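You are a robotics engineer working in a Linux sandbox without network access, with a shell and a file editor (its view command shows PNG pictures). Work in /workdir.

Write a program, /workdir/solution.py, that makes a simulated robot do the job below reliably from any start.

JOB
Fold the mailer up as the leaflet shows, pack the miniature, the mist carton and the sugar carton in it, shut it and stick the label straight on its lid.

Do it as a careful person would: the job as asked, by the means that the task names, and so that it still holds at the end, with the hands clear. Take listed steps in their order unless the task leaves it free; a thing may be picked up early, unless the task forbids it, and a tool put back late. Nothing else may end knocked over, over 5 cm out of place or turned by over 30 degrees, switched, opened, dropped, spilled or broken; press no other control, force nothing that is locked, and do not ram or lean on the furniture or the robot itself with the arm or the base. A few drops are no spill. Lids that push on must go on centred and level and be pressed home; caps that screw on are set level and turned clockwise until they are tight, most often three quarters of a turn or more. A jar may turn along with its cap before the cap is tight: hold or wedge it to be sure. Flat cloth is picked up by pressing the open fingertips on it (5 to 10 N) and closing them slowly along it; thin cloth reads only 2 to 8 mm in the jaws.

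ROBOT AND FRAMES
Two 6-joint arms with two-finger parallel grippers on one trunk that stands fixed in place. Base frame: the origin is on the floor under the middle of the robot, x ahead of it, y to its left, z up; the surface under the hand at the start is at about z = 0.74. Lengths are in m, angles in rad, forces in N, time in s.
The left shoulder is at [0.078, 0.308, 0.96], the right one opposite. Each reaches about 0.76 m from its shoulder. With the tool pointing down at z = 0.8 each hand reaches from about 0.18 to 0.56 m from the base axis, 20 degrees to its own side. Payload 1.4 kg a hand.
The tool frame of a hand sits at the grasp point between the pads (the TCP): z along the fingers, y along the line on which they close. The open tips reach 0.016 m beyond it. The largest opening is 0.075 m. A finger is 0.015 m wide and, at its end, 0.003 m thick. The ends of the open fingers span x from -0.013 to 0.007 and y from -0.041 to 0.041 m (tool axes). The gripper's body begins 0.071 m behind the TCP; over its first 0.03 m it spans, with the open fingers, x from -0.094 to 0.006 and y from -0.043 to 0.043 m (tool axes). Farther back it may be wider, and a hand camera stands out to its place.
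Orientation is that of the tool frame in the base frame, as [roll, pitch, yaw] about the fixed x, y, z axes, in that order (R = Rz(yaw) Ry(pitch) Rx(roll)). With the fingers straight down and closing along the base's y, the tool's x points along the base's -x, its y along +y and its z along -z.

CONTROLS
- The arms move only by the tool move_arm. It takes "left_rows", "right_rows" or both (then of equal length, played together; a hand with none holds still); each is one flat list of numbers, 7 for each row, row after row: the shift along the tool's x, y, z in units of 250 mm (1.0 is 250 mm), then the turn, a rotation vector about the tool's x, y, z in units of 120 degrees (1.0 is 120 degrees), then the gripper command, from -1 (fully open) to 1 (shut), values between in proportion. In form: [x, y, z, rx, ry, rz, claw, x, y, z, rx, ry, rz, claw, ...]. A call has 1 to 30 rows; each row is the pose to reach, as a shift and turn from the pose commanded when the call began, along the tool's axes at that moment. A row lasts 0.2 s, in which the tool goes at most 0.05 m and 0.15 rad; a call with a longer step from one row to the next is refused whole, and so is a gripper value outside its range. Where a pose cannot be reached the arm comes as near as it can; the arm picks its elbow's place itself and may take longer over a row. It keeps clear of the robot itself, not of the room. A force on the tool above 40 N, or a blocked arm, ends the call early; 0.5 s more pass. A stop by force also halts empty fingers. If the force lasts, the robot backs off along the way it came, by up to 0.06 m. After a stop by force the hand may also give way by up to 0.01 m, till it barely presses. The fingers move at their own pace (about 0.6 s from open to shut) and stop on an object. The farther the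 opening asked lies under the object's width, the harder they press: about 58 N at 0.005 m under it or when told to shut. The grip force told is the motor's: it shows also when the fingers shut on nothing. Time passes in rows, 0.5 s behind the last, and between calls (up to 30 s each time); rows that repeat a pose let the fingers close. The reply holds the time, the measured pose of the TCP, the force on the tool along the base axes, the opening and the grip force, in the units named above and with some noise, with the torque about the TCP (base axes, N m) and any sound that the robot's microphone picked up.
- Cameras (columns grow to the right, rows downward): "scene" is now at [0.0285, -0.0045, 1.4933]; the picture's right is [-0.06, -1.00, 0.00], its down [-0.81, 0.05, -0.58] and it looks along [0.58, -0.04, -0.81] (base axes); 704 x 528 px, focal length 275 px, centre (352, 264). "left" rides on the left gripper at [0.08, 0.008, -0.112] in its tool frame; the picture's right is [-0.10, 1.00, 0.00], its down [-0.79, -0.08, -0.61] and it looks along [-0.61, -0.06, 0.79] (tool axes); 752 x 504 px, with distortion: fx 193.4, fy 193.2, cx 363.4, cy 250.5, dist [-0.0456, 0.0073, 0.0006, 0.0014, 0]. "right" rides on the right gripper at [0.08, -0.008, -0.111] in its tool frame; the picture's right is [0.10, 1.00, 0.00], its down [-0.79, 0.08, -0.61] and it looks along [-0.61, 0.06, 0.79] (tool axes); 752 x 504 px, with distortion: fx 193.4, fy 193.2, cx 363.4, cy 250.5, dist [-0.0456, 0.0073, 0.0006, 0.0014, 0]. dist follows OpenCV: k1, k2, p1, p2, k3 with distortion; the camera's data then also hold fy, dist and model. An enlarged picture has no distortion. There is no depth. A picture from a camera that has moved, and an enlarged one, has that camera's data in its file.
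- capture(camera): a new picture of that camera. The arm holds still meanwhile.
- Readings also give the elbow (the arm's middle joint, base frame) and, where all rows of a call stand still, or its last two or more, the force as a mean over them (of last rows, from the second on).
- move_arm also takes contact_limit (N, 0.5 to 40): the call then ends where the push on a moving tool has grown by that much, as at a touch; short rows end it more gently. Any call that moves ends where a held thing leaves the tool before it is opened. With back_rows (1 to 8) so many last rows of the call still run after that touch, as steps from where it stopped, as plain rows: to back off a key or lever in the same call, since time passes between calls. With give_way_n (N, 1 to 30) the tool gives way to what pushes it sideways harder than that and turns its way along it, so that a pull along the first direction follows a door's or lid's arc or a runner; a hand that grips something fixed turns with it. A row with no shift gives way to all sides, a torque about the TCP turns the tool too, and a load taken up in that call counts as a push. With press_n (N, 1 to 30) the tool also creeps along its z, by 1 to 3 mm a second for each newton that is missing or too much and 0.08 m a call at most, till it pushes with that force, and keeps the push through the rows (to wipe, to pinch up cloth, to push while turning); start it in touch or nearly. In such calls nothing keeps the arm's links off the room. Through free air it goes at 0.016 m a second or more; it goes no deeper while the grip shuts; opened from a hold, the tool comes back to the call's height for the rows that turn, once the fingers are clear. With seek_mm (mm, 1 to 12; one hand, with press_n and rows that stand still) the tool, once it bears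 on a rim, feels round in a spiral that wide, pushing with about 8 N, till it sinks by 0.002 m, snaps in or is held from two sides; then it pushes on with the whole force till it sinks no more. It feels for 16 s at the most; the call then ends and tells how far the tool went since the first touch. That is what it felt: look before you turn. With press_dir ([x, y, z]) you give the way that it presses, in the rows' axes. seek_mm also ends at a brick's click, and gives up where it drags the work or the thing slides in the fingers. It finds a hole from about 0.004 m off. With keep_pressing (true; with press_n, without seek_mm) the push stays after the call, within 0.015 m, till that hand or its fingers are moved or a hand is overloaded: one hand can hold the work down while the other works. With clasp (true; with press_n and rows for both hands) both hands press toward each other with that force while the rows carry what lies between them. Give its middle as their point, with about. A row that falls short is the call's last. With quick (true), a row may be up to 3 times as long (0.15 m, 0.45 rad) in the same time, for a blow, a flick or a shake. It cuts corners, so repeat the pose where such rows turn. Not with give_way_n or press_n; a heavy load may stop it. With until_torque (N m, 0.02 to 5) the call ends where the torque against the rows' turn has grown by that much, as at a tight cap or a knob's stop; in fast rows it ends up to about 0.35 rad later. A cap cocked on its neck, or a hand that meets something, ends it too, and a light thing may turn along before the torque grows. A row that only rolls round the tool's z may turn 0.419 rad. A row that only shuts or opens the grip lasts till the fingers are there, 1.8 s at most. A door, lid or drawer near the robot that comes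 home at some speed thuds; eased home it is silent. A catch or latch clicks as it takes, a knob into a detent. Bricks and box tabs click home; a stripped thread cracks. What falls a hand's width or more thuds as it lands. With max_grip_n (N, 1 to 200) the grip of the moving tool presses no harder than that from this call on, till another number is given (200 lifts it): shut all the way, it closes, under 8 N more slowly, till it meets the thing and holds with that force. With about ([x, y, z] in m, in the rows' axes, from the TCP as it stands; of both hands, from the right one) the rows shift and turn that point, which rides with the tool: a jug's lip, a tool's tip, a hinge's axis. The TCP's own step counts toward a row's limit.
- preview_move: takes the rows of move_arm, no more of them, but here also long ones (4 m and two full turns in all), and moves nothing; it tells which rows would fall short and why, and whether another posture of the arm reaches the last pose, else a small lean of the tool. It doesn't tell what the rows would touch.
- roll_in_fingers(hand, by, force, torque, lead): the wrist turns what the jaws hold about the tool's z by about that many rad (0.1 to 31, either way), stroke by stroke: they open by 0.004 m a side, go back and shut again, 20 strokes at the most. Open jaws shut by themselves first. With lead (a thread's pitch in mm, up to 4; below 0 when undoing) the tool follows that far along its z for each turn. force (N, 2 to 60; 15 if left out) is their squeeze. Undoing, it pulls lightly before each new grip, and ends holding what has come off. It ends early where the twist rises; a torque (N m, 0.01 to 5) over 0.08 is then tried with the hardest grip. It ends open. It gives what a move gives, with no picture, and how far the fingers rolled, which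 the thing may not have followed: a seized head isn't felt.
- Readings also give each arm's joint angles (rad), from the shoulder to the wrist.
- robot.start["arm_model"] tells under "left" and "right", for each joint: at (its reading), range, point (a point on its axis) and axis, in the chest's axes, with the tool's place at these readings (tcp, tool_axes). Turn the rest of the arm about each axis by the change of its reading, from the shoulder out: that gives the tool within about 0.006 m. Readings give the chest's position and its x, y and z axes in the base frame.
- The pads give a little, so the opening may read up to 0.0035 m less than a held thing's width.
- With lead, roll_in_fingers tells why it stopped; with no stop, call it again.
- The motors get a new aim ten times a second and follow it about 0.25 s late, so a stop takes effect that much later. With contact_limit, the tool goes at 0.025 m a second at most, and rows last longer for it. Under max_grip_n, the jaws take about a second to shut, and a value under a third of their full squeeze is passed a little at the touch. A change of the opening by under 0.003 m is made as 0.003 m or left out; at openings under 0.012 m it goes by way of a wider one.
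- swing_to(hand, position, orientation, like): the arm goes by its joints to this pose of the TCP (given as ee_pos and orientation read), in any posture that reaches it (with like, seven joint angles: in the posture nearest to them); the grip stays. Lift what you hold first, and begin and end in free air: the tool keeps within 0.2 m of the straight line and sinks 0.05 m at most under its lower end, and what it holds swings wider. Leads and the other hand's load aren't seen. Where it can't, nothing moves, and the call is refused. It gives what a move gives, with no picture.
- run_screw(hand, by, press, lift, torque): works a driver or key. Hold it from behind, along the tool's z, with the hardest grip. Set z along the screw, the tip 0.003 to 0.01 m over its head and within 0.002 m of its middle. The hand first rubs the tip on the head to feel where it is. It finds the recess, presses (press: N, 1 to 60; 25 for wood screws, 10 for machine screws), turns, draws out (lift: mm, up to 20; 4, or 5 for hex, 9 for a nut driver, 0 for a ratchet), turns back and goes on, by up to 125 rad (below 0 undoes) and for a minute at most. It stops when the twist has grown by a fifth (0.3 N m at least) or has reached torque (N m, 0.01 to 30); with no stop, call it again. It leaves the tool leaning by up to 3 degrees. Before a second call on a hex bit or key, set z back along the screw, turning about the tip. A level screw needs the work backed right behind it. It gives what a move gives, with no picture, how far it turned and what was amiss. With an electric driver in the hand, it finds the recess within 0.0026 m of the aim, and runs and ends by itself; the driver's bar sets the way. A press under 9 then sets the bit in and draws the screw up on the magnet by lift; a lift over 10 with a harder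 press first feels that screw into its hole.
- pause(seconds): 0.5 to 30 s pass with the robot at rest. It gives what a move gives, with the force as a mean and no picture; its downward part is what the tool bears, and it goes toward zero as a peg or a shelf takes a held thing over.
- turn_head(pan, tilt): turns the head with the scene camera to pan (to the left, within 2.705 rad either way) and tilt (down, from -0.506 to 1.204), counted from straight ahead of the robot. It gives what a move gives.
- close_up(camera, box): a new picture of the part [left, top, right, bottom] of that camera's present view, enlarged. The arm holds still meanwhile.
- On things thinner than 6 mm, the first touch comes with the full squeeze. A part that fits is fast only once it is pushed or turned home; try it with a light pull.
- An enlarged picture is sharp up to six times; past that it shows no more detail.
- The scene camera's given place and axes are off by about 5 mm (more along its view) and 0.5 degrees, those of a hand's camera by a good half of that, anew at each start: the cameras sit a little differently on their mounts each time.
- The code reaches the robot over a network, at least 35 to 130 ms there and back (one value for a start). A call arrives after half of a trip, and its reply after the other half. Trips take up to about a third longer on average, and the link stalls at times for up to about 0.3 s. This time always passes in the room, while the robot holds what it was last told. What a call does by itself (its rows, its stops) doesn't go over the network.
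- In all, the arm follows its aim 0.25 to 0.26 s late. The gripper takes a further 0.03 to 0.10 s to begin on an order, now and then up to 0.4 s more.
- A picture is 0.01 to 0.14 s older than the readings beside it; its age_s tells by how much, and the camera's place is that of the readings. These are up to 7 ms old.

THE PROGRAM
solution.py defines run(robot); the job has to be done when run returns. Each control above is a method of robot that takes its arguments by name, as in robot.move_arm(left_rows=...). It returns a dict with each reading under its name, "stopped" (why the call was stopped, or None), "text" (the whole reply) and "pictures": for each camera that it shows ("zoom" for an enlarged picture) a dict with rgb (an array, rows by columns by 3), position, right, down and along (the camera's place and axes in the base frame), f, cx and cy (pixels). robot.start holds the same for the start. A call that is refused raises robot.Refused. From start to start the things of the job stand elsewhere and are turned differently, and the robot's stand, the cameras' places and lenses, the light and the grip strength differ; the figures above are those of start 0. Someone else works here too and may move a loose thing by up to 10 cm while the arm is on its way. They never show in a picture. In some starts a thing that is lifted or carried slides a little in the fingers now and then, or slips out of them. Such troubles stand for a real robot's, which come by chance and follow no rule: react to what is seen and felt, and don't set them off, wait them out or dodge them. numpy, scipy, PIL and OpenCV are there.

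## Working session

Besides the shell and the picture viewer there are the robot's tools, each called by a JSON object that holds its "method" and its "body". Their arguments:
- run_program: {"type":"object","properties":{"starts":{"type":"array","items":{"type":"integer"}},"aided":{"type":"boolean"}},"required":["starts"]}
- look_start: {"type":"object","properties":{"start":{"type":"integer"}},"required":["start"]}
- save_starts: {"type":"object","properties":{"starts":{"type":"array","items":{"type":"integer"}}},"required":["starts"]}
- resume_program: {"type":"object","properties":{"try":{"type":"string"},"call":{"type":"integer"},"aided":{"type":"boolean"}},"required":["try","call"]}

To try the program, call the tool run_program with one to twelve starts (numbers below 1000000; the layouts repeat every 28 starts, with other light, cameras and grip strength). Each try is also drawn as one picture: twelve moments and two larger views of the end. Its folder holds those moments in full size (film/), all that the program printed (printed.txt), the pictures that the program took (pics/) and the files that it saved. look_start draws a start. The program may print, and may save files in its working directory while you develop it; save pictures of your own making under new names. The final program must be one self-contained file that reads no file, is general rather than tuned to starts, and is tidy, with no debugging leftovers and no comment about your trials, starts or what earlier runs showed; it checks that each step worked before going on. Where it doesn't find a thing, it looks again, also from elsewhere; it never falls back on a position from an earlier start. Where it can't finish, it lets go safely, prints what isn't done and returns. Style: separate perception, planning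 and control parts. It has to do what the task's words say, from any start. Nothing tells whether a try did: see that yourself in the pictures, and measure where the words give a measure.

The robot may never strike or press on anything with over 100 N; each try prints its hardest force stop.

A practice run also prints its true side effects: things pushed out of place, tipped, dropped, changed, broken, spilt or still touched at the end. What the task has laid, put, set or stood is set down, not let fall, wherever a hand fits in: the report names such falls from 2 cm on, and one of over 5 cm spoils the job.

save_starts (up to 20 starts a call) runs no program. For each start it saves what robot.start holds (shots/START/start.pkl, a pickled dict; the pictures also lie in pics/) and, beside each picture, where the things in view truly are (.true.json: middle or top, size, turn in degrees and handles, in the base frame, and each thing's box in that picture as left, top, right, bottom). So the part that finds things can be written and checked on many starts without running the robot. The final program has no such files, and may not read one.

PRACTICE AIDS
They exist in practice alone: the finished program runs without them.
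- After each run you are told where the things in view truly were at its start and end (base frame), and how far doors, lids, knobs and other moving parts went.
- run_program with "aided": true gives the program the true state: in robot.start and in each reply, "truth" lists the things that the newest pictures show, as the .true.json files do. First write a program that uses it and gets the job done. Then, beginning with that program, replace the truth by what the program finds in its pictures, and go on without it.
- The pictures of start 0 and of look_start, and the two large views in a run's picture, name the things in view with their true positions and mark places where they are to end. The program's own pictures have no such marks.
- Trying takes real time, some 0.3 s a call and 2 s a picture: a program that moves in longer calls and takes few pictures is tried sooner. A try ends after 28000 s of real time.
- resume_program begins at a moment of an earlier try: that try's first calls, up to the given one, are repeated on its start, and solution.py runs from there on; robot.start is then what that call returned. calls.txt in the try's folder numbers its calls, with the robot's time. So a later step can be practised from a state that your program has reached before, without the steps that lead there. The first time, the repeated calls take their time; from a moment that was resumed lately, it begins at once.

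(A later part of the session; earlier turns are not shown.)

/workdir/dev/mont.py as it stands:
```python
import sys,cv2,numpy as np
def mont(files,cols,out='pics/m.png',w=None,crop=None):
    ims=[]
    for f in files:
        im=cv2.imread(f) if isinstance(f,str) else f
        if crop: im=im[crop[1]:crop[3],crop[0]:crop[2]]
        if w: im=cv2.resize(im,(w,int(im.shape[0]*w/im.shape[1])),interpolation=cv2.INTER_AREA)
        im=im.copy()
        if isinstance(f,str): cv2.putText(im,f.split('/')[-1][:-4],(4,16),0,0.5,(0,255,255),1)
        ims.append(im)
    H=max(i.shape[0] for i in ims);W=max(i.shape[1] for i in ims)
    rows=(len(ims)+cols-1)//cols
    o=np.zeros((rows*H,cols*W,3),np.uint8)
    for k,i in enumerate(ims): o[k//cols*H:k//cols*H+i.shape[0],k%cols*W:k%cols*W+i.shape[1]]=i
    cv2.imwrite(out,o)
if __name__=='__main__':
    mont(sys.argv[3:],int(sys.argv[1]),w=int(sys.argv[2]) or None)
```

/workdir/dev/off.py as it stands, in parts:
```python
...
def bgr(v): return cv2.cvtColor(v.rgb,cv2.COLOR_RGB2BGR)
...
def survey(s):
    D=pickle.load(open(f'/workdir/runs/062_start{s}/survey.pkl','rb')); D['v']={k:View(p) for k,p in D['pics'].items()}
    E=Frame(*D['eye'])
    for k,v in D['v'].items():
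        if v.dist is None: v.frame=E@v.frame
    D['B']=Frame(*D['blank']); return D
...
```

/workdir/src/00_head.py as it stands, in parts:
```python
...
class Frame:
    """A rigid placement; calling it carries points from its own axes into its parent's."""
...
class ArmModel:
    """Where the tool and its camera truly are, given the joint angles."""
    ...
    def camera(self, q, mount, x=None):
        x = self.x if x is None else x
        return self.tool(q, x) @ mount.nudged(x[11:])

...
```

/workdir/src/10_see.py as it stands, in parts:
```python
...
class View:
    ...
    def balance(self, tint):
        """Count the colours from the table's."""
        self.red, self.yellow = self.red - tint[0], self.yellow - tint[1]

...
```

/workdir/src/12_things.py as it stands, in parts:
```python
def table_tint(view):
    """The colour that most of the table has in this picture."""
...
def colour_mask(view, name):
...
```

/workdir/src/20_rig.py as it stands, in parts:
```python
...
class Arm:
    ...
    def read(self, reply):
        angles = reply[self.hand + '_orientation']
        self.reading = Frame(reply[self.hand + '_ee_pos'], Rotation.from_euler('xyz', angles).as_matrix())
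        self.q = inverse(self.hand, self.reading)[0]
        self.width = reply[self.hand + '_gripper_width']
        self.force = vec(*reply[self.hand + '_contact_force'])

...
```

```bash
cd /workdir && cat src/00_head.py src/05_model.py src/10_see.py
```

```text
"""Fold a roll-end mailer, pack three cartons in it, shut it and label it."""
import re

import cv2
import numpy as np
from scipy.ndimage import binary_fill_holes, grey_closing, grey_erosion, map_coordinates
from scipy.optimize import least_squares, minimize
from scipy.spatial.transform import Rotation

# ----------------------------------------------------------------------------------------------
# Geometry
# ----------------------------------------------------------------------------------------------

HANDS = ('left', 'right')
SIDE = {'left': 1., 'right': -1.}
TABLE, CARD = 0.74, 0.003


class Trouble(Exception):
    """A step could not be done."""


def vec(*values):
    return np.array(values, float)


def mm(*values):
    return np.array(values, float) / 1000


def unit(v):
    return np.asarray(v, float) / np.linalg.norm(v)


def sin(degrees):
    return np.sin(np.radians(degrees))


def cos(degrees):
    return np.cos(np.radians(degrees))


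def rotv(v):
    return cv2.Rodrigues(np.asarray(v, float))[0]


def logv(R):
    return Rotation.from_matrix(R).as_rotvec()


def rx(degrees):
    return rotv([np.radians(degrees), 0, 0])


def ry(degrees):
    return rotv([0, np.radians(degrees), 0])


def rz(degrees):
    return rotv([0, 0, np.radians(degrees)])


def wrap(degrees, period=360.):
    return (degrees + period / 2) % period - period / 2


class Frame:
    """A rigid placement; calling it carries points from its own axes into its parent's."""

    def __init__(self, p=(0, 0, 0), R=None):
        self.p = np.array(p, float)
        self.R = np.eye(3) if R is None else np.array(R, float)

    def __call__(self, points):
        return np.asarray(points, float) @ self.R.T + self.p

    def __matmul__(self, other):
        return Frame(self(other.p), self.R @ other.R)

    def inverse(self):
        return Frame(-self.R.T @ self.p, self.R.T)

    def nudged(self, x):
        """Shifted by x[:3] and turned about its own origin by x[3:6], in the parent's axes."""
        return Frame(self.p + x[:3], rotv(x[3:6]) @ self.R)

    @property
    def yaw(self):
        return np.degrees(np.arctan2(self.R[1, 0], self.R[0, 0]))


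# The right half of the blank's outline in its own frame: x to the right, y toward the lid.
HALF = np.array([
    (0, -102), (5.5, -103.5), (9.5, -107.5), (11, -113), (90.5, -113), (90.5, -111.5), (107, -110.5), (132, -95.3),
    (132, -48), (160.5, -48), (160.5, -44.3), (231.5, -41), (231.5, 41), (160.5, 44.3), (160.5, 48), (132, 48),
    (132, 95.3), (107, 110.5), (90.5, 111.5), (90.5, 114.5), (83, 114.5), (83, 116), (92, 117), (102, 120.3),
    (112, 126), (122, 133.8), (131, 142.5), (139.7, 153.5), (139.7, 176.5), (82.7, 196.5), (82.7, 203.5),
    (78, 203.5), (78, 241), (76, 250), (71, 258), (63, 263), (54, 265), (0, 265)]) / 1000
OUTLINE = np.vstack([HALF, HALF[-2:0:-1] * [-1, 1]])


def along_outline(polygon, step, shortest=0.006):
    """Points on the sides of a counter-clockwise polygon and the outward normals there."""
    points, normals = [], []
    for a, b in zip(polygon, np.roll(polygon, -1, 0)):
        length = np.linalg.norm(b - a)
        if length >= shortest:
            n = max(1, int(length / step))
            points += [[*(a + (b - a) * (k + .5) / n), 0] for k in range(n)]
            normals += [[(b - a)[1] / length, (a - b)[0] / length, 0]] * n
    return np.array(points), np.array(normals)


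# ----------------------------------------------------------------------------------------------
# Arm kinematics
# ----------------------------------------------------------------------------------------------

Q_LO = vec(-2.583, -1.536, 0.035, -1.536, 0.035, -2.059)
Q_HI = vec(3.019, 2.059, 3.054, 1.536, 3.107, 2.059)
UPPER_ARM, FOREARM, FOREARM_BEND, WRIST = 0.264, 0.2522, 0.2402, 0.0738
WRIST_TO_TCP = vec(0.044, 0., 0.1667)
TIP = 0.016
DOWN = np.diag([-1., 1., -1.])


def shoulder(hand):
    return vec(0.06, 0.3 * SIDE[hand], 0.96)


def chain(hand, q):
    """The tool's frame, and a point on and the direction of each joint's axis."""
    s = SIDE[hand]
    A = rotv([0, 0, -s * q[0]])

    def link(length, angle):
        return length * (A[:, 0] * np.sin(angle) + A[:, 2] * np.cos(angle))

    pitch = q[1] + q[2] + q[3]
    p1 = shoulder(hand) + 0.02 * A[:, 0]
    p2 = p1 + link(UPPER_ARM, q[1])
    p3 = p2 + link(FOREARM, q[1] + q[2] - FOREARM_BEND)
    p4 = p3 + link(WRIST, pitch)
    B = A @ rotv([0, pitch, 0])
    R = B @ rotv([-s * (q[4] - np.pi / 2), 0, 0]) @ rotv([0, 0, -s * q[5]])
    points = np.array([shoulder(hand), p1, p2, p3, p4, p4])
    axes = np.array([-s * A[:, 2], A[:, 1], A[:, 1], A[:, 1], -s * B[:, 0], -s * R[:, 2]])
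    return Frame(p4 + R @ WRIST_TO_TCP, R), points, axes


def forward(hand, q):
    return chain(hand, q)[0]


def inverse(hand, tool):
    """Joint angles for a tool frame and the least room to a joint's end (negative: out of reach)."""
    s = SIDE[hand]
    w = tool.p - tool.R @ WRIST_TO_TCP - shoulder(hand)
    yaw = np.arctan2(w[1], w[0])
    B = rotv([0, 0, -yaw]) @ tool.R
    pitch = np.arctan2(B[0, 2], B[2, 2]) % (2 * np.pi)
    r = np.hypot(w[0], w[1]) - 0.02 - WRIST * np.sin(pitch)
    z = w[2] - WRIST * np.cos(pitch)
    c = (r * r + z * z - UPPER_ARM ** 2 - FOREARM ** 2) / (2 * UPPER_ARM * FOREARM)
    bend = np.arccos(np.clip(c, -1, 1))
    lift = np.arctan2(r, z) - np.arctan2(FOREARM * np.sin(bend), UPPER_ARM + FOREARM * np.cos(bend))
    elbow = bend + FOREARM_BEND
    q = vec(-s * yaw, lift, elbow, pitch - lift - elbow, np.pi / 2 + s * np.arcsin(np.clip(B[1, 2], -1, 1)),
            -s * np.arctan2(B[1, 0], B[1, 1]))
    return q, min(np.min(q - Q_LO), np.min(Q_HI - q), 3 * (1 - c))


class ArmModel:
    """Where the tool and its camera truly are, given the joint angles."""

    # Standard deviations of: the arm's foot (shift, turn), five joint zeros, the camera's mount (shift, turn).
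    SPREAD = vec(.012, .012, .006, .02, .02, .02, .02, .02, .04, .04, .05, .002, .002, .002, .004, .004, .004)

    def __init__(self, hand):
        self.hand = hand
        self.x = np.zeros(len(self.SPREAD))

    def foot(self, x):
        origin = shoulder(self.hand)
        return Frame(origin).nudged(x) @ Frame(-origin)

    def tool(self, q, x=None):
        x = self.x if x is None else x
        return self.foot(x) @ forward(self.hand, q + np.r_[0, x[6:11]])

    def camera(self, q, mount, x=None):
        x = self.x if x is None else x
        return self.tool(q, x) @ mount.nudged(x[11:])

    def solve(self, tool):
        q, room = inverse(self.hand, self.foot(self.x).inverse() @ tool)
        q = q - np.r_[0, self.x[6:11]]
        return q, min(room, np.min(q - Q_LO), np.min(Q_HI - q))


# ----------------------------------------------------------------------------------------------
# The mailer and the hands as shapes
# ----------------------------------------------------------------------------------------------

def mirrored(half):
    return half + [(-x, y) for x, y in half[::-1]]


def panel_table():
    """Each panel's parent, a point of its crease, the way it runs from there, and its outline (mm, lying flat)."""
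    table = {
        'floor': (None, (0, 0), (0, 1), mirrored([(93.3, -46.5), (93.3, 46.5)])),
        'front': ('floor', (0, -46.5), (0, -1),
                  mirrored([(3, -102.3), (9, -106.5), (11, -113), (90.5, -113), (90.5, -46.5)])),
        'back': ('floor', (0, 46.5), (0, 1), mirrored([(90.5, 46.5), (90.5, 113.5)])),
        'lid': ('back', (0, 113.5), (0, 1), mirrored([(82.7, 113.5), (82.7, 203.4)])),
        'flap': ('lid', (0, 203.4), (0, 1), mirrored([(78, 203.4), (78, 241), (76, 250), (71, 258), (63, 263), (54, 265)]))}
    ear = [(90, 50), (128, 50), (132, 54), (132, 95.3), (107, 110.5), (90, 111.5)]
    for side, s in (('L', -1), ('R', 1)):
        for name, parent, crease, outline in (
                ('front ear', 'front', 90, [(x, -y) for x, y in ear[::-1]]),
                ('back ear', 'back', 90, ear),
                ('outer', 'floor', 93.3, [(93.3, -48), (160.4, -48), (160.4, 48), (93.3, 48)]),
                ('top', 'outer' + side, 160.4, [(160.4, -44.3), (167.3, -44.2), (167.3, 44.2), (160.4, 44.3)]),
                ('inner', 'top' + side, 167.3, [(167.3, -44.2), (231.5, -41), (231.5, 41), (167.3, 44.2)]),
                ('wing', 'lid', 82.4, [(82.4, 116), (92, 117), (102, 120.3), (112, 126), (122, 133.8), (131, 142.5),
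                                       (139.7, 153.5), (139.7, 176.5), (82.4, 196.5)])):
            table[name + side] = (parent, (s * crease, 0), (s, 0), [(s * x, y) for x, y in outline[::s]])
    return {name: (parent, mm(*crease, 1.5), vec(*way, 0), np.array([(x, y, 1.5) for x, y in outline]) / 1000)
            for name, (parent, crease, way, outline) in table.items()}


PANELS = panel_table()


class Mailer:
    """The floor's frame on the table and how far each crease is folded (degrees)."""

    def __init__(self, frame, angles=None):
        self.frame, self.angles = frame, {name: 0. for name in PANELS if name != 'floor'}
        self.angles.update(angles or {})

    def folded(self, **angles):
        return Mailer(self.frame, {**self.angles, **angles})

    def place(self, name):
        """What carries a panel from the flat blank's axes to where it is."""
        parent, crease, way, _ = PANELS[name]
        if parent is None:
            return self.frame
        turn = rotv(np.radians(self.angles[name]) * np.cross(way, [0, 0, 1]))
        return self.place(parent) @ Frame(crease - turn @ crease, turn)

    def outline(self, name):
        return self.place(name)(PANELS[name][3])


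def lattice(low, high, step):
    axes = [np.linspace(a, b, max(2, int(np.ceil((b - a) / step)) + 1)) for a, b in zip(low, high)]
    return np.stack(np.meshgrid(*axes), -1).reshape(-1, 3)


CARTONS = {'miniature': mm(98, 48, 20), 'mist carton': mm(98, 30, 17), 'sugar carton': mm(70, 50, 16)}
LABEL, FEEDER = mm(48, 66, 0), mm(120, 118, 75)


class Block:
    """A box that stands level; its frame lies in the middle of its foot."""

    def __init__(self, frame, size):
        self.frame, self.size = frame, np.array(size, float)

    @property
    def corners(self):
        return self.frame(lattice((-0.5, -0.5, 0), (0.5, 0.5, 1), 1) * self.size)

    def distance(self, points):
        """How far points are from it; negative inside."""
        beyond = np.abs(self.frame.inverse()(points) - self.size * (0, 0, 0.5)) - self.size / 2
        beyond[..., 2] = points[..., 2] - self.frame.p[2] - self.size[2]
        return np.linalg.norm(np.maximum(beyond, 0), axis=-1) + np.minimum(beyond.max(-1), 0)


def feeder_under(label):
    return Block(label @ Frame(vec(0, 0.05, -FEEDER[2])), FEEDER)


class Table:
    """The table's front and left edges, and what stands on it: the feeder, and the leaflet or the wall behind."""

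    ACROSS = np.arange(-0.75, 0.75, 0.005)

    def __init__(self, front, left, far, feeder):
        self.front, self.left, self.far, self.feeder = front, left, far, feeder

    def bears(self, points, margin=0.):
        x, y = points[..., 0], points[..., 1]
        return (x > self.front + margin) & (y < self.left - margin) & (x < np.interp(y, self.ACROSS, self.far) - margin)

    def clearance(self, points):
        """How far points are from what stands on the table."""
        slope = grey_erosion(self.far, structure=-np.abs(np.arange(-0.1, 0.101, 0.005)) * 3)
        behind = np.interp(points[..., 1], self.ACROSS, slope) + 0.15 * (points[..., 2] - TABLE) - points[..., 0]
        return np.minimum(behind, self.feeder.distance(points))


# Height over the fingertip, the finger's two edges (tool x) and its thickness there, in mm.
FINGER = np.array([(0, -6, 4, 2.5), (4, -11, 6, 3), (16, -22, 6, 4.5), (28, -34, 6, 6), (48, -58, 6, 14), (60, -78, 6, 19),
                   (68, -98, 6, 22), (86, -98, 6, 22)]) / 1000


def hand_points(width):
    """Points on a hand in its tool frame: the fingers, and the rest of it."""
    fingers = []
    for up in np.r_[0:0.03:0.004, 0.03:0.087:0.008]:
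        a, b, thick = (np.interp(up, FINGER[:, 0], FINGER[:, k]) for k in (1, 2, 3))
        fingers += [(x, s * (width / 2 + t), TIP - up) for x in np.linspace(a, b, 3 + int((b - a) / 0.012))
                    for s in (-1, 1) for t in (0, thick)]
    motor = [(-0.044 + 0.03 * np.cos(a), 0.03 * np.sin(a), z) for a in np.arange(0, 6.2, 0.52) for z in np.arange(-0.2, -0.095, 0.015)]
    rest = [lattice(mm(-94, -43, -100), mm(6, 43, -71), 0.014), motor, lattice(mm(62, -26, -140), mm(104, 26, -100), 0.014),
            np.linspace(mm(-15, 0, -135), mm(75, 0, -125), 8)]
    return np.array(fingers), np.vstack(rest)


# ----------------------------------------------------------------------------------------------
# Perception
# ----------------------------------------------------------------------------------------------

class View:
    """A picture and the frame (right, down, along) of the camera that took it."""

    def __init__(self, picture):
        self.rgb = np.ascontiguousarray(picture['rgb'])
        axes = np.array([picture['right'], picture['down'], picture['along']], float).T
        self.frame = Frame(picture['position'], Rotation.from_matrix(axes).as_matrix())
        self.f = vec(picture['f'], picture.get('fy', picture['f']))
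        self.centre = vec(picture['cx'], picture['cy'])
        self.dist = picture.get('dist')
        self.size = vec(self.rgb.shape[1], self.rgb.shape[0])
        smooth = cv2.GaussianBlur(self.rgb.astype(np.float32), (0, 0), 0.8) + 4
        self.log = np.log(smooth)
        self.light, self.glaring = smooth.mean(2), smooth.max(2) > 250
        self.red, self.yellow = self.log[..., 0] - self.log[..., 1], self.log[..., 1] - self.log[..., 2]
        self.brown = self.red + 0.3 * self.yellow

    def balance(self, tint):
        """Count the colours from the table's."""
        self.red, self.yellow = self.red - tint[0], self.yellow - tint[1]

    def project(self, points, frame=None):
        frame = frame or self.frame
        d = (np.asarray(points) - frame.p) @ frame.R
        depth = np.maximum(d[..., 2], 1e-3)
        x, y = d[..., 0] / depth, d[..., 1] / depth
        if self.dist is not None:
            k1, k2, p1, p2, _ = self.dist
            r2 = np.minimum(x * x + y * y, 9.)
            s = 1 + k1 * r2 + k2 * r2 * r2
            x, y = x * s + 2 * p1 * x * y + p2 * (r2 + 2 * x * x), y * s + p1 * (r2 + 2 * y * y) + 2 * p2 * x * y
        return np.stack([x, y], -1) * self.f + self.centre

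    def cast(self, pixels, z):
        """Where the rays through pixels meet a level plane."""
        matrix = vec((self.f[0], 0, self.centre[0]), (0, self.f[1], self.centre[1]), (0, 0, 1))
        rays = cv2.undistortPoints(np.reshape(pixels, (-1, 1, 2)).astype(float), matrix, np.array(self.dist or [0.] * 5))
        rays = np.c_[rays[:, 0], np.ones(len(rays))] @ self.frame.R.T
        return self.frame.p + rays * (z - self.frame.p[2]) / np.minimum(rays[:, 2:], -0.05)

    def covered(self, *shapes):
        """Which pixels the hulls of these sets of points cover."""
        image = np.zeros(self.light.shape, np.uint8)
        for points in shapes:
            cv2.fillConvexPoly(image, cv2.convexHull(np.int32(np.clip(self.project(points), -4e3, 4e3) * 16)), 1, shift=4)
        return image > 0

    def shows(self, pixels, border=5):
        return np.all((pixels > border) & (pixels < self.size - border), -1)

    def sample(self, image, pixels):
        return map_coordinates(image, [pixels[..., 1], pixels[..., 0]], order=1, mode='nearest')

    def rectified(self, image, plane, xs, ys):
        """The image as it lies on a plane's x-y grid (rows follow ys), and where the picture covers it."""
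        grid = np.stack([*np.meshgrid(xs, ys), np.zeros((len(ys), len(xs)))], -1)
        pixels = self.project(plane(grid)).astype(np.float32)
        return cv2.remap(image, pixels[..., 0], pixels[..., 1], cv2.INTER_LINEAR), self.shows(pixels, 1)


class Edges:
    """Places in a picture where the card ends, searched for across the expected outline."""

    def __init__(self, view, frame, points, normals, reach):
        pixels = view.project(points, frame)
        tangent = view.project(points + 1e-4 * np.cross([0, 0, 1], normals), frame) - pixels
        across = tangent[:, ::-1] * [1, -1] / np.maximum(np.linalg.norm(tangent, axis=1), 1e-9)[:, None]
        across *= np.sign(np.sum(across * (view.project(points + 1e-4 * normals, frame) - pixels), 1))[:, None]
        steps = np.arange(-reach - 2, reach + 2.1, 0.5)
        probes = pixels[:, None] + steps[None, :, None] * across[:, None]
        brown, light = view.sample(view.brown, probes), view.sample(view.light, probes)
        drop = sum(brown[:, k:k - 8] - brown[:, 8 - k:len(steps) - k] for k in range(3)) / 3
        drop[(light[:, :-8] < 50) | (light[:, 8:] < 60)] = 0
        ahead = (points - frame.p) @ frame.R[:, 2] > 0.35 * np.linalg.norm(points - frame.p, axis=1)
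        self.keep = ahead & view.shows(pixels) & (drop.max(1) > 0.05)
        self.view, self.points, self.across = view, points[self.keep], across[self.keep]
        self.found = (pixels + steps[4:-4][drop.argmax(1)][:, None] * across)[self.keep]

    def misfit(self, frame):
        return np.sum((self.view.project(self.points, frame) - self.found) * self.across, 1)


def blank_edges(view, frame, blank, reach):
    points, normals = along_outline(OUTLINE, 0.004)
    points, normals = blank(points), normals @ blank.R.T
    facing = np.sum((frame.p - points) * normals, 1) > 0
    points[:, 2] = np.where(facing, TABLE + CARD / 2, TABLE + CARD)
    return Edges(view, frame, points, normals, reach)


def fit_camera(view, frame, blank, reaches, free=np.eye(6), spread=(.03, .2)):
    """Move a camera's frame (along the given freedoms) till the blank's outline lies on its edges."""
    x = np.zeros(free.shape[1])
    weight = 1 / np.repeat(spread, 3)
    for reach in reaches:
        edges = blank_edges(view, frame.nudged(free @ x), blank, reach)
        x = least_squares(lambda v: np.r_[edges.misfit(frame.nudged(free @ v)), weight * (free @ v)], x,
                          loss='cauchy', f_scale=max(0.7, reach / 5), x_scale=0.01, xtol=1e-4, ftol=1e-4).x
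    frame = frame.nudged(free @ x)
    return frame, edges, int(np.sum(np.abs(edges.misfit(frame)) < 1.2))


def search_blank(view):
    """The blank's rough place and turn, by trying its outline everywhere on the table."""
    cell = 0.005
    xs, ys = np.arange(-0.15, 1.0, cell), np.arange(-0.7, 0.7, cell)
    plane = Frame([0, 0, TABLE + CARD])
    brown, seen = view.rectified(view.brown, plane, xs, ys)
    light, _ = view.rectified(view.light, plane, xs, ys)
    brown = cv2.GaussianBlur(brown, (0, 0), 1.2)
    slopes = np.dstack(np.gradient(brown)[::-1])
    slopes /= np.linalg.norm(slopes, axis=2, keepdims=True) + 0.01
    slopes *= cv2.erode((seen & (light > 55)).astype(np.uint8), np.ones((3, 3)))[..., None]
    points, normals = along_outline(OUTLINE, 0.004)
    half, best = 60, (-np.inf, None)
    for yaw in range(0, 360, 3):
        template = np.zeros((2 * half + 1, 2 * half + 1, 2), np.float32)
        cells = np.round(points @ rz(yaw).T / cell).astype(int) + half
        np.add.at(template, (cells[:, 1], cells[:, 0]), -(normals @ rz(yaw).T)[:, :2])
        _, score, _, (i, j) = cv2.minMaxLoc(cv2.matchTemplate(slopes.astype(np.float32), template, cv2.TM_CCORR))
        if score > best[0]:
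            best = (score, Frame([xs[i + half], ys[j + half], TABLE], rz(yaw)))
    return best[1], best[0] / len(points)


def fit_blank(view, blank, reaches=(14, 8, 5, 3)):
    """The blank's frame, refined by sliding and turning it on the table."""
    frame, _, hits = fit_camera(view, view.frame, blank, reaches, np.eye(6)[:, [0, 1, 5]])
    return view.frame @ frame.inverse() @ blank, hits


def fit_arm(model, sights):
    """Set an arm's model so that all of its camera's sights of the blank agree."""
    def misfit(x):
        parts = [0.5 * edges.misfit(model.camera(q, mount, x)) for q, mount, edges in sights]
        parts = [e / np.sqrt(1 + np.abs(e) / 3) * np.sqrt(40 / len(e)) for e in parts]
        return np.concatenate(parts + [x / model.SPREAD])

    model.x = least_squares(misfit, model.x, x_scale=model.SPREAD, xtol=1e-4, ftol=1e-4).x
```

```bash
cd /workdir && cat src/12_things.py; cat /tmp/g.py; cat dev/off.py
```

```text
def table_tint(view):
    """The colour that most of the table has in this picture."""
    pixels = view.project(lattice((0.3, -0.5, TABLE), (0.7, 0.5, TABLE), 0.008))
    column, row = pixels[view.shows(pixels)].astype(int).T
    red, yellow, light = (image[row, column] for image in (view.red, view.yellow, view.light))
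    usable = (light > 70) & ~view.glaring[row, column] & (yellow > 0.05)
    colours = np.c_[red, yellow][usable][::4]
    near = np.abs(colours[:, None] - colours).max(2) < 0.025
    crowded = near.sum(1) > 0.3 * near.sum(1).max()
    least_brown = colours.sum(1) < colours[crowded].sum(1).min() + 0.11
    return np.median(colours[crowded & least_brown], 0)


def colour_mask(view, name):
    if name == 'label':
        return (view.yellow < -0.06) & (view.light > 95) & (view.red < 0.03)
    if name == 'mist carton':
        return (view.red < -0.15) & (view.yellow > -0.08) & (view.light > 35)
    reddish = (view.red - np.minimum(view.yellow, 0.22) > 0.09) & (view.red > 0.12) & (view.light > 25)
    blue = np.exp(-0.16 - view.yellow)
    hue = (1 - blue) / np.maximum(np.exp(0.07 + view.red) - blue, 1e-3)
    return reddish & ((hue < 0.2) == (name == 'sugar carton'))


def fit_block(view, outline, size, base):
    """The block of that size, standing at that height, whose outline in the picture is most like this one."""
    outline = np.float32(outline)
    area = cv2.contourArea(outline)

    def mismatch(x):
        hull = cv2.convexHull(np.float32(view.project(Block(Frame([*x[:2] / 1000, base], rz(x[2])), size).corners)))
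        common = cv2.intersectConvexConvex(hull, outline)[0]
        return 1 - common / (area + cv2.contourArea(hull) - common)

    middle, sides, turn = cv2.minAreaRect(np.float32(1000 * view.cast(outline, base + size[2] / 2)[:, :2]))
    start = vec(*middle, turn + 90 * (sides[0] < sides[1]) - 90 * (size[0] < size[1]))
    fit = minimize(mismatch, start, method='Nelder-Mead',
                   options={'initial_simplex': start + np.r_[np.zeros((1, 3)), 4 * np.eye(3)], 'xatol': 0.1, 'fatol': 1e-3})
    return 1 - fit.fun, Block(Frame([*fit.x[:2] / 1000, base], rz(fit.x[2])), size)


def find_block(view, name, sizes, base, allowed):
    """The best match for a thing, resting in one of these ways, among the patches of its colour; or None."""
    mask = colour_mask(view, name).astype(np.uint8)
    mask = cv2.morphologyEx(cv2.morphologyEx(mask, cv2.MORPH_OPEN, np.ones((3, 3))), cv2.MORPH_CLOSE, np.ones((5, 5)))
    best = (0.72, None)
    for contour in cv2.findContours(mask, cv2.RETR_EXTERNAL, cv2.CHAIN_APPROX_SIMPLE)[0]:
        outline = cv2.convexHull(contour)[:, 0]
        ground = view.cast(outline, base)
        if 0.4 < cv2.contourArea(np.float32(ground[:, :2])) / (sizes[0][0] * sizes[0][1]) < 4 and allowed(ground.mean(0)):
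            for k, size in enumerate(sizes):
                match, block = fit_block(view, outline, size, base)
                best = max(best, (match - 0.05 * (k > 0), block), key=lambda pair: pair[0])
    return best[1]


def find_carton(view, name, allowed):
    length, width, height = CARTONS[name]
    return find_block(view, name, [(length, width, height), (length, height, width), (width, height, length)], TABLE, allowed)


def find_label(view):
    """The label's frame on its feeder, y toward the end that lies on it; or None."""
    def light(points):
        return np.median(view.sample(view.light, view.project(points)))

    def on_dark(middle):
        return min(light(middle + mm(45 * cos(a), 45 * sin(a), 0)[None]) for a in range(0, 360, 45)) < 0.55 * light(middle[None])

    block = find_block(view, 'label', [LABEL], TABLE + FEEDER[2], on_dark)
    if block is None:
        return None
    top = lattice(mm(-45, 45, 0), mm(45, 100, 0), 0.01)
    frame = min((block.frame, block.frame @ Frame(R=rz(180))), key=lambda f: light(f(top)))
    return frame if light(frame(top)) < 0.6 * light(frame.p[None]) else None


def find_table(view, blank, feeder):
    """How far the bare table reaches round the blank."""
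    bare = (view.light > 60) & (view.yellow < 0.06) & (view.red < 0.04)
    bare &= np.where(view.glaring, view.yellow > -0.1, (view.yellow > -0.06) & (view.red > -0.04))
    on_it = view.covered(feeder.corners, *(Mailer(blank).outline(name) for name in PANELS))
    bare |= cv2.dilate(on_it.astype(np.uint8), np.ones((9, 9))) > 0
    xs = np.arange(0.1, 1.0, 0.005)
    bare, seen = view.rectified(bare.astype(np.uint8), Frame([0, 0, TABLE]), xs, Table.ACROSS)
    patches = cv2.connectedComponents(cv2.morphologyEx(bare & seen, cv2.MORPH_OPEN, np.ones((3, 3))))[1]
    top = binary_fill_holes(patches == patches[np.searchsorted(Table.ACROSS, blank.p[1]), np.searchsorted(xs, blank.p[0])])
    columns = top[:, xs < 0.5].sum(1) > 15
    front = np.median(xs[top[columns].argmax(1)])
    behind = xs > 0.45
    far = grey_closing(xs[behind][np.argmin(np.c_[top[:, behind][:, :-1], np.zeros(len(top))], 1)], 25)
    return Table(front, Table.ACROSS[columns].max(), far, feeder)
exec(open('/workdir/dev/off.py').read())
ims=[]
for s in SV:
    D=survey(s); V=D['v']; T=D['T']; t0=time.time(); tint=table_tint(V['table'])
    for k,v in V.items():
        if v.dist is None: v.balance(tint)
    lab=find_label(V['table']); lab2=find_label(V['label']); tb=find_table(V['table'],D['B'],feeder_under(lab2))
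    def err(F,n,per=180): return '   none   ' if F is None else '%3.0f,%3.0f,%3.0f'%(*(1000*(F.p[:2]-T[n]['centre'][:2])),wrap(F.yaw-T[n]['yaw'],per))
    def hv(n,h):
        v=V['h'+n]; m=ArmModel(h); m.x=D['x'][h]; q,p,R=D['S']['h'+n]; v.frame=m.camera(q,Frame(p,R)); v.balance(table_tint(v)); return v
    out=f"{s:2d} {tint.round(2)} fr {tb.front:.3f} l {tb.left:.2f} B {err(D['B'],'mailer',360)} lab {err(lab,'label',360)} {err(lab2,'label',360)} {err(find_label(hv('label','right')),'label',360)}\n     "
    for n in CARTONS:
        bs=[find_carton(v,n,tb.bears) for v in [V['table'],V[n]]+([hv(n,'left')] if 'h'+n in V else [])]
        out+=' | '+' '.join(err(b and b.frame,n)+('' if b is None or b.size[2]<0.021 else '!') for b in bs)
    print(out,'%.1fs'%(time.time()-t0))
    im=bgr(V['table']); dots(im,V['table'].project(np.c_[tb.far,Table.ACROSS,0*tb.far+TABLE])); dots(im,V['table'].project(np.c_[0*tb.far+tb.front,Table.ACROSS,0*tb.far+TABLE]),(255,0,0)); dots(im,V['table'].project(lattice((0.2,tb.left,TABLE),(0.6,tb.left,TABLE),0.01)),(0,255,0)); ims.append(im[60:460])
mont(ims,4,w=400)
import sys,os,glob,json,time
for f in sorted(glob.glob('/workdir/src/*.py'))+['/workdir/dev/dbg.py']: exec(compile(open(f).read(),f,'exec'))
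sys.path.insert(0,'/workdir/dev')
from mont import mont
def lastrun(): return sorted(glob.glob('/workdir/runs/*'))[-1]
def bgr(v): return cv2.cvtColor(v.rgb,cv2.COLOR_RGB2BGR)
def loadview(png):
    j=json.load(open(png[:-4]+'.json')); j['rgb']=cv2.cvtColor(cv2.imread(png),cv2.COLOR_BGR2RGB); return View(j)
def truth(i):
    T={}
    for c in ['scene','right','left']:
        for t in json.load(open(f'/workdir/shots/{i}/pics/000_{c}.true.json'))['things']: T[t['name']]=t
    return T
def dots(im,uv,col=(0,0,255),r=1):
    for u in np.atleast_2d(uv):
        if np.abs(u).max()<3000: cv2.circle(im,tuple(np.round(u*8).astype(int)),r*8,col,-1,cv2.LINE_AA,3)
exec(open('/workdir/dev/chk.py').read())
def survey(s):
    D=pickle.load(open(f'/workdir/runs/062_start{s}/survey.pkl','rb')); D['v']={k:View(p) for k,p in D['pics'].items()}
    E=Frame(*D['eye'])
    for k,v in D['v'].items():
        if v.dist is None: v.frame=E@v.frame
    D['B']=Frame(*D['blank']); return D
SV=(0,4,6,11,13,15,16)
```

```bash
cd /workdir && sed -i 's/np.array(self.dist or \[0.\] \* 5))/np.zeros(5) if self.dist is None else np.array(self.dist))/' src/10_see.py && python /tmp/g.py
```

```text
 0 [0.04 0.12] fr 0.270 l 0.42 B  -2, -6, -1 lab  -1, -7, -2  -2, -7,  0    none   
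      |   2, -7, -1   1, -8, -1  -2, -6,  0 |   3, -7,  0   1, -8,  0  -1, -7,  0 |   4, -7, -1  -0, -8, -0   4, -7,  2 1.7s
 4 [-0.03  0.12] fr 0.315 l 0.53 B  -3, -2, -1 lab  -4, -1, -1  -5, -2, -1    none   
      |   1, -2, -2  -1, -3, -0  -3, -1,  1 |  -0, -2, -2  -1, -3, -1  -4, -1, -1 |   4, -1, -0   0, -3, -0  -1, -1, -1 1.5s
 6 [0.09 0.16] fr 0.225 l 0.64 B   7,  9,  0 lab   9, 10,  0   9,  9,  0    none   
      |   8,  9, -0   7,  8,  0   7,  9,  1 |   9, 12,  0   9, 11, -0   8, 10,  0 |  11, 10,  7   7,  8,  2   9,  9,  1 1.7s
11 [0.1  0.23] fr 0.190 l 0.54 B  -2, 10,  0 lab   1, 10,  1  -0, 10,  1    none   
      |  -1, 10,  0  -2,  9,  0 |  -1, 11,  2  -1, 10,  0  -1,  8,  1 |   0, 13, -1  -2, 10, -1  -1, 10,  1 1.4s
13 [0.11 0.19] fr 0.320 l 0.57 B   1,-10, -1 lab   2,-10,  1   1,-11, -0    none   
      |   7,-12,  3   4,-12,  1   7,-10,  3 |   6,-10, -2   5,-12, -2   8,-11,  1 |   6, -9, -5   5,-10, -0   5, -8,  1 1.4sTraceback (most recent call last):
  File "/tmp/g.py", line 7, in <module>
    lab=find_label(V['table']); lab2=find_label(V['label']); tb=find_table(V['table'],D['B'],feeder_under(lab2))
                                                                                             ~~~~~~~~~~~~^^^^^^
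  File "/workdir/src/05_model.py", line 87, in feeder_under
    return Block(label @ Frame(vec(0, 0.05, -FEEDER[2])), FEEDER)
                 ~~~~~~^~~~~~~~~~~~~~~~~~~~~~~~~~~~~~~~~
TypeError: unsupported operand type(s) for @: 'NoneType' and 'Frame'
```

```bash
cd /workdir && cat src/20_rig.py src/28_hand.py src/30_job.py src/35_slide.py
```

```text
# ----------------------------------------------------------------------------------------------
# Control
# ----------------------------------------------------------------------------------------------

OPEN = 0.075
FRICTION = vec(.0045, .012, .0095, .007, .0075, .006)   # how far each joint stays behind its command, rad
BACKLASH = vec(.003, .0007, .0007, .0009, .0026, .002)
STIFFNESS = vec(80., 80., 80., 10., 10., 10.)           # N m / rad


class Aim:
    """A tool frame to be reached, the jaws' opening there and the force to put on what it touches."""

    def __init__(self, frame, width, push=(0, 0, 0)):
        self.frame, self.width, self.push = frame, width, np.array(push, float)

    def toward(self, other, s):
        a, b = self.frame, other.frame
        frame = Frame(a.p + s * (b.p - a.p), a.R @ rotv(s * logv(a.R.T @ b.R)))
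        return Aim(frame, self.width + s * (other.width - self.width), self.push + s * (other.push - self.push))

    def carried(self, frame):
        return Aim(frame @ self.frame, self.width, frame.R @ self.push)

    def pushing(self, push):
        return Aim(self.frame, self.width, push)

    def shifted(self, shift):
        return Aim(Frame(self.frame.p + shift, self.frame.R), self.width, self.push)

    def tilted(self, degrees):
        """Turned about the x axis through the fingertips."""
        tips = self.frame(vec(0, 0, TIP))
        return self.carried(Frame(tips, rx(degrees)) @ Frame(-tips)).pushing(self.push)

    def opened(self, width):
        return Aim(self.frame, width / 1000, self.push)

    def mirrored(self):
        flip = vec(-1, 1, 1)
        return Aim(Frame(flip * self.frame.p, flip[:, None] * self.frame.R * vec(1, -1, 1)), self.width, flip * self.push)


class Arm:
    """One arm's state: what it was told, and what that takes to overcome friction."""

    def __init__(self, hand, reply):
        self.hand, self.model = hand, ArmModel(hand)
        self.read(reply)
        self.lash = np.zeros(6)
        self.restart(Aim(self.reading, self.width))

    def read(self, reply):
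        angles = reply[self.hand + '_orientation']
        self.reading = Frame(reply[self.hand + '_ee_pos'], Rotation.from_euler('xyz', angles).as_matrix())
        self.q = inverse(self.hand, self.reading)[0]
        self.width = reply[self.hand + '_gripper_width']
        self.force = vec(*reply[self.hand + '_contact_force'])

    def restart(self, command):
        self.command, self.goal, self.lead = command, self.q, np.zeros(6)
        self.aim = Aim(self.tool, command.width)

    @property
    def true_q(self):
        return self.q - self.lash

    @property
    def tool(self):
        return self.model.tool(self.true_q)

    @property
    def load(self):
        """The force that the fingertips put on what they touch, from how far the joints are bent."""
        tool, points, axes = chain(self.hand, self.q)
        levers = np.cross(axes, tool(vec(0, 0, TIP)) - points) / (STIFFNESS * FRICTION)[:, None]
        bent = (inverse(self.hand, self.command.frame)[0] - self.q) / FRICTION
        return np.linalg.lstsq(levers, bent, rcond=None)[0]

    @property
    def lag(self):
        """How far the fingertips are from their aim."""
        return self.aim.frame(vec(0, 0, TIP)) - self.tool(vec(0, 0, TIP))

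    @property
    def lacking(self):
        """The further push that would bring the fingertips to their aim."""
        tool, points, axes = chain(self.hand, self.q)
        levers = np.cross(axes, tool(vec(0, 0, TIP)) - points)
        return np.linalg.solve(levers.T @ (levers / STIFFNESS[:, None]), self.lag)

    def refit(self, sights):
        fit_arm(self.model, sights)
        self.aim = Aim(self.model.tool(self.goal), self.aim.width)

    def advance(self, aim):
        """Carry the plan on to an aim; gives what the motors have to be told for it."""
        goal, _ = self.model.solve(aim.frame)
        tool, points, axes = chain(self.hand, goal)
        friction = FRICTION + vec(0, 0.019, 0, 0, 0, 0) * (np.linalg.norm(points[4] - points[0]) - 0.35)
        limit = np.maximum(friction, np.abs(self.lead) - np.abs(goal - self.goal))
        self.lead = np.clip(self.lead + 3 * (goal - self.goal), -limit, limit)
        self.lash = np.clip(self.lash + (goal - self.goal), -BACKLASH, BACKLASH)
        self.goal, self.aim = goal, aim
        give = np.cross(axes, tool(vec(0, 0, TIP)) - points) @ aim.push / STIFFNESS
        return Aim(forward(self.hand, np.clip(goal + self.lead + self.lash + give, Q_LO + 0.01, Q_HI - 0.01)), aim.width)

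    def rows(self, commands):
        """move_arm's rows for these commands."""
        rows, origin = [], self.command.frame.inverse()
        for command in commands:
            step = origin @ command.frame
            rows += [*(step.p / 0.25), *(logv(step.R) / np.radians(120)), np.clip(1 - 2 * command.width / OPEN, -1, 1)]
        self.command = commands[-1]
        return [float(v) for v in rows]


def cut(here, plans, shift, turn, jaw):
    """Cut the hands' lists of aims into steps of limited size; the k-th aims of both are reached together."""
    paths = {hand: [] for hand in plans}
    for k in range(max(map(len, plans.values()))):
        there = {hand: plan[k] if k < len(plan) and plan[k] else here[hand] for hand, plan in plans.items()}
        count = 1
        for hand in plans:
            step = here[hand].frame.inverse() @ there[hand].frame
            count = max(count, np.linalg.norm(step.p) / shift, np.linalg.norm(logv(step.R)) / turn,
                        abs(there[hand].width - here[hand].width) / jaw,
                        np.linalg.norm(there[hand].push - here[hand].push) / 2.5)
        count = int(np.ceil(count - 1e-6))
        for hand in plans:
            paths[hand] += [here[hand].toward(there[hand], (i + 1) / count) for i in range(count)]
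        here = there
    return paths


class Rig:
    """The robot, moved and read in the table's frame."""

    def __init__(self, robot):
        self.robot, self.reply = robot, robot.start
        self.arms = {hand: Arm(hand, robot.start) for hand in HANDS}
        self.eye_error = Frame()
        self.overview = None
        self.clicks = 0

    def take(self, reply):
        self.reply = reply
        self.clicks += 'click' in reply['text'].partition('heard')[2]
        for arm in self.arms.values():
            arm.read(reply)

    def move(self, speed=0.12, options=None, **plans):
        """Take the hands through their lists of aims. A stop drops both hands' pushes, which are taken up again."""
        for _ in range(8):
            paths = cut({hand: self.arms[hand].aim for hand in plans}, plans, 0.2 * speed, min(0.12, 0.04 + 0.6 * speed), 0.026)
            for hand, path in paths.items():
                rooms = [self.arms[hand].model.solve(aim.frame)[1] for aim in path]
                if min(rooms) < 0:
                    raise Trouble(f'the {hand} hand cannot reach {np.round(path[np.argmin(rooms)].frame.p, 3)}')
            pressing = {hand: [arm.aim] for hand, arm in self.arms.items() if hand not in plans and arm.aim.push.any()}
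            plans = self.play(paths, options or {})
            if not plans:
                return
            if 'left the tool' not in self.reply['stopped']:
                break
            if pressing:
                self.move(0.06, **pressing)
        raise Trouble(f"a move was stopped ({self.reply['stopped']})")

    def play(self, paths, options):
        """Send the rows for these paths; gives what a stop has left of them."""
        commands = {hand: [self.arms[hand].advance(aim) for aim in path] for hand, path in paths.items()}
        commands = cut({hand: self.arms[hand].command for hand in paths}, commands, 0.049, 0.148, OPEN)
        count = len(next(iter(commands.values())))
        for first in range(0, count, 30):
            told = {hand: self.arms[hand].command for hand in paths}
            rows = {hand + '_rows': self.arms[hand].rows(part[first:first + 30]) for hand, part in commands.items()}
            verdict = self.robot.preview_move(**rows)['text']
            if 'fall short' in verdict:
                for hand in paths:
                    self.arms[hand].restart(told[hand])
                raise Trouble(verdict)
            self.take(self.robot.move_arm(**rows, **options))
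            if self.reply['stopped']:
                row = re.search(r'row (\d+)', self.reply['stopped'])
                done = min(first + (int(row[1]) - 1 if row else 0), count - 1)
                for hand, arm in self.arms.items():
                    arm.restart(Aim(arm.reading, (commands[hand][done] if hand in paths else arm.command).width))
                return {hand: path[done * len(path) // count:] for hand, path in paths.items()}
        return None

    def settle(self, *hands, tolerance=0.0012, tries=2):
        """Take out what friction has left between a free hand and its aim."""
        for _ in range(tries):
            off = [h for h in hands if np.linalg.norm(self.arms[h].tool.p - self.arms[h].aim.frame.p) > tolerance]
            if not off:
                return
            for hand in off:
                arm = self.arms[hand]
                error = arm.goal - arm.true_q
                reverse = (error * arm.lead < 0) & (np.abs(error) > 0.002)
                arm.lead = np.where(reverse, np.sign(error) * 0.85 * FRICTION, arm.lead + error)
            self.play({hand: [self.arms[hand].aim] for hand in off}, {})

    def look(self, point=None, size=None):
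        """A picture from the head camera: all of it, or enlarged to show size (m, top to bottom) round a point."""
        if point is None:
            view = self.overview = View(self.robot.capture(camera='scene')['pictures']['scene'])
        else:
            whole = self.overview
            radius = max(size / 2 * whole.f[0] / ((point - whole.frame.p) @ whole.frame.R[:, 2]), 30) * vec(4 / 3, 1)
            radius = np.minimum(radius, whole.size / 2)
            middle = np.clip(whole.project(point), radius, whole.size - radius)
            box = [int(round(v)) for v in (*(middle - radius), *(middle + radius))]
            view = View(self.robot.close_up(camera='scene', box=box)['pictures']['zoom'])
        view.frame = self.eye_error @ view.frame
        return view

    def hand_view(self, hand):
        """A picture from a hand's camera, and that camera's mount on the tool."""
        arm = self.arms[hand]
        view = View(self.robot.capture(camera=hand)['pictures'][hand])
        mount = arm.reading.inverse() @ view.frame
        view.frame = arm.model.camera(arm.true_q, mount)
        return view, mount


class Hand:
    """One hand at work on the mailer: takes the right hand's poses in the mailer's frame."""

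    def __init__(self, job, name):
        self.job, self.name, self.rig, self.arm = job, name, job.rig, job.rig.arms[name]
        self.side = name[0].upper()

    @property
    def other(self):
        return self.job.hands[HANDS[self.name == 'left']]

    def placed(self, aim, frame=None):
        return (aim.mirrored() if self.name == 'left' else aim).carried(frame or self.job.box.frame)

    def local(self, aim):
        aim = aim.carried(self.job.box.frame.inverse())
        return aim.mirrored() if self.name == 'left' else aim

    @property
    def aim(self):
        return self.local(self.arm.aim)

    def go(self, *aims, speed=0.12, **options):
        self.rig.move(speed, options, **{self.name: [self.placed(aim) for aim in aims]})

    def follow(self, aims, most, speed=0.05):
        """Go from aim to aim against what resists, adding the push (up to most, N) that the last one lacked."""
        extra = np.zeros(3)
        for aim in map(self.placed, aims):
            self.rig.move(speed, **{self.name: [aim.pushing(aim.push + extra)]})
            extra = extra + 0.8 * self.arm.lacking
            extra *= min(1., most / max(np.linalg.norm(extra), 1e-6))
            self.job.trace(self)

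    @property
    def tips(self):
        """Where the fingertips are (mm)."""
        return self.local(Aim(self.arm.tool, 0.)).frame(vec(0, 0, TIP)) * 1000

    def settle(self):
        self.rig.settle(self.name)

    def rise(self, height, width=None):
        """Take the push off and go straight up till the fingertips are that high."""
        aim = self.aim.pushing((0, 0, 0))
        aim = aim if width is None else aim.opened(width)
        self.go(aim, speed=0.06)
        self.go(aim.shifted(UP * max(0, height / 1000 - aim.frame(vec(0, 0, TIP))[2])))

    def press(self, place, lean, force, height=110):
        """Hold the blank down with the shut fingertips."""
        self.rise(height)
        self.go(pose((*place, height), lean), pose((*place, 15), lean), speed=0.18)
        self.go(pose((*place, 3), lean), pose((*place, 3), lean, push=-force * UP), speed=0.04)


# ----------------------------------------------------------------------------------------------
# The job
# ----------------------------------------------------------------------------------------------

def parked(hand):
    return Aim(Frame([0.24, 0.52 * SIDE[hand], 1.0], DOWN), OPEN)


def find_blank(rig):
    blank, score = search_blank(rig.look())
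    if score < 0.3:
        raise Trouble('the blank is not in sight')
    view = rig.look(blank(mm(0, 60, 0)), 0.46)
    return fit_blank(view, blank)[0], view


def calibrate(rig, blank, hand):
    """Look at the flat blank from several postures and fit the arm's errors."""
    arm, s = rig.arms[hand], SIDE[hand]
    middle = vec(blank.p[0], blank.p[1], TABLE)
    # place (ahead, outward, up), lean to the side, lean ahead, roll
    stations = [((0, 80, 160), 0, 0, 0), ((30, 60, 130), 10, 0, -70), ((40, 130, 120), 40, 10, -20), ((-40, 140, 110), 45, 30, 50),
                ((-40, 30, 130), 5, 30, 0), ((-20, -20, 130), 20, 10, 70), ((20, -30, 130), 0, 5, 100), ((-20, 110, 120), -15, -10, 40),
                ((-50, 90, 110), 0, 0, -80)]
    sights = []
    for place, side, ahead, roll in stations:
        aim = Aim(Frame(middle + mm(*place) * [1, s, 1], rx(-s * side) @ ry(-ahead) @ rz(-s * roll) @ DOWN), OPEN)
        if arm.model.solve(aim.frame)[1] < 0.05:
            print('skip', hand, place)
            continue
        rig.move(speed=0.18, **{hand: [aim]})
        view, mount = rig.hand_view(hand)
        starts = [np.zeros(6)] if len(sights) > 1 else [np.r_[0, 0, 0, v] for v in np.r_[np.zeros((1, 3)), 0.07 * np.eye(3), -0.07 * np.eye(3)]]
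        reaches = (16, 10, 6, 4, 3) if len(sights) > 1 else (25, 16, 10, 6, 4, 3)
        frame, edges, hits = max((fit_camera(view, view.frame.nudged(x), blank, reaches) for x in starts), key=lambda fit: fit[2])
        if hits > 90:
            sights.append((arm.true_q, mount, edges))
            arm.refit(sights)
        print(hand, hits, len(edges.points), np.round((frame.p - view.frame.p) * 1000, 1), np.round(np.degrees(logv(frame.R @ view.frame.R.T)), 1))
    print(hand, [round(float(np.median(np.abs(e.misfit(arm.model.camera(q, m))))), 2) for q, m, e in sights], np.round(arm.model.x * 1000, 1))
    rig.move(speed=0.2, **{hand: [parked(hand)]})


def slide(hand, target, place=(20, 0), camera=90, force=8.):
    """Press the open fingertips on the floor and drag the blank to another place."""
    start = hand.job.box.frame
    touch = pose((*place, 3), (0, 0), camera, 70)
    hand.rise(110)
    hand.go(touch.shifted(0.11 * UP), touch.shifted(0.015 * UP), speed=0.18)
    hand.go(touch, touch.pushing(-force * UP), speed=0.04)
    first, last = (hand.placed(touch, frame) for frame in (start, target))
    way = last.frame.p - first.frame.p
    drag = 0.35 * force * way / max(np.linalg.norm(way), 0.01) - force * UP
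    hand.rig.move(0.07, **{hand.name: [first.toward(last, 0.05).pushing(drag), last.pushing(drag)]})
    hand.job.box = Mailer(target, hand.job.box.angles)
    hand.rise(110)
```

```bash
cd /workdir && cat > /tmp/h.py <<'EOF'
exec(open('/workdir/dev/off.py').read())
ims=[]
for s in (0,13,15,16):
    D=survey(s); V=D['v']; tint=table_tint(V['table'])
    for k in ('label','hlabel'):
        v=V[k]
        if v.dist is None: v.balance(tint)
        else:
            m=ArmModel('right'); m.x=D['x']['right']; q,p,R=D['S'][k]; v.frame=m.camera(q,Frame(p,R)); v.balance(table_tint(v))
        im=bgr(v); mk=colour_mask(v,'label'); im2=im.copy(); im2[mk]=(0,0,255); ims+= [im,im2]
mont(ims,4,w=380)
EOF
python /tmp/h.py
```

```text
(no output)
```

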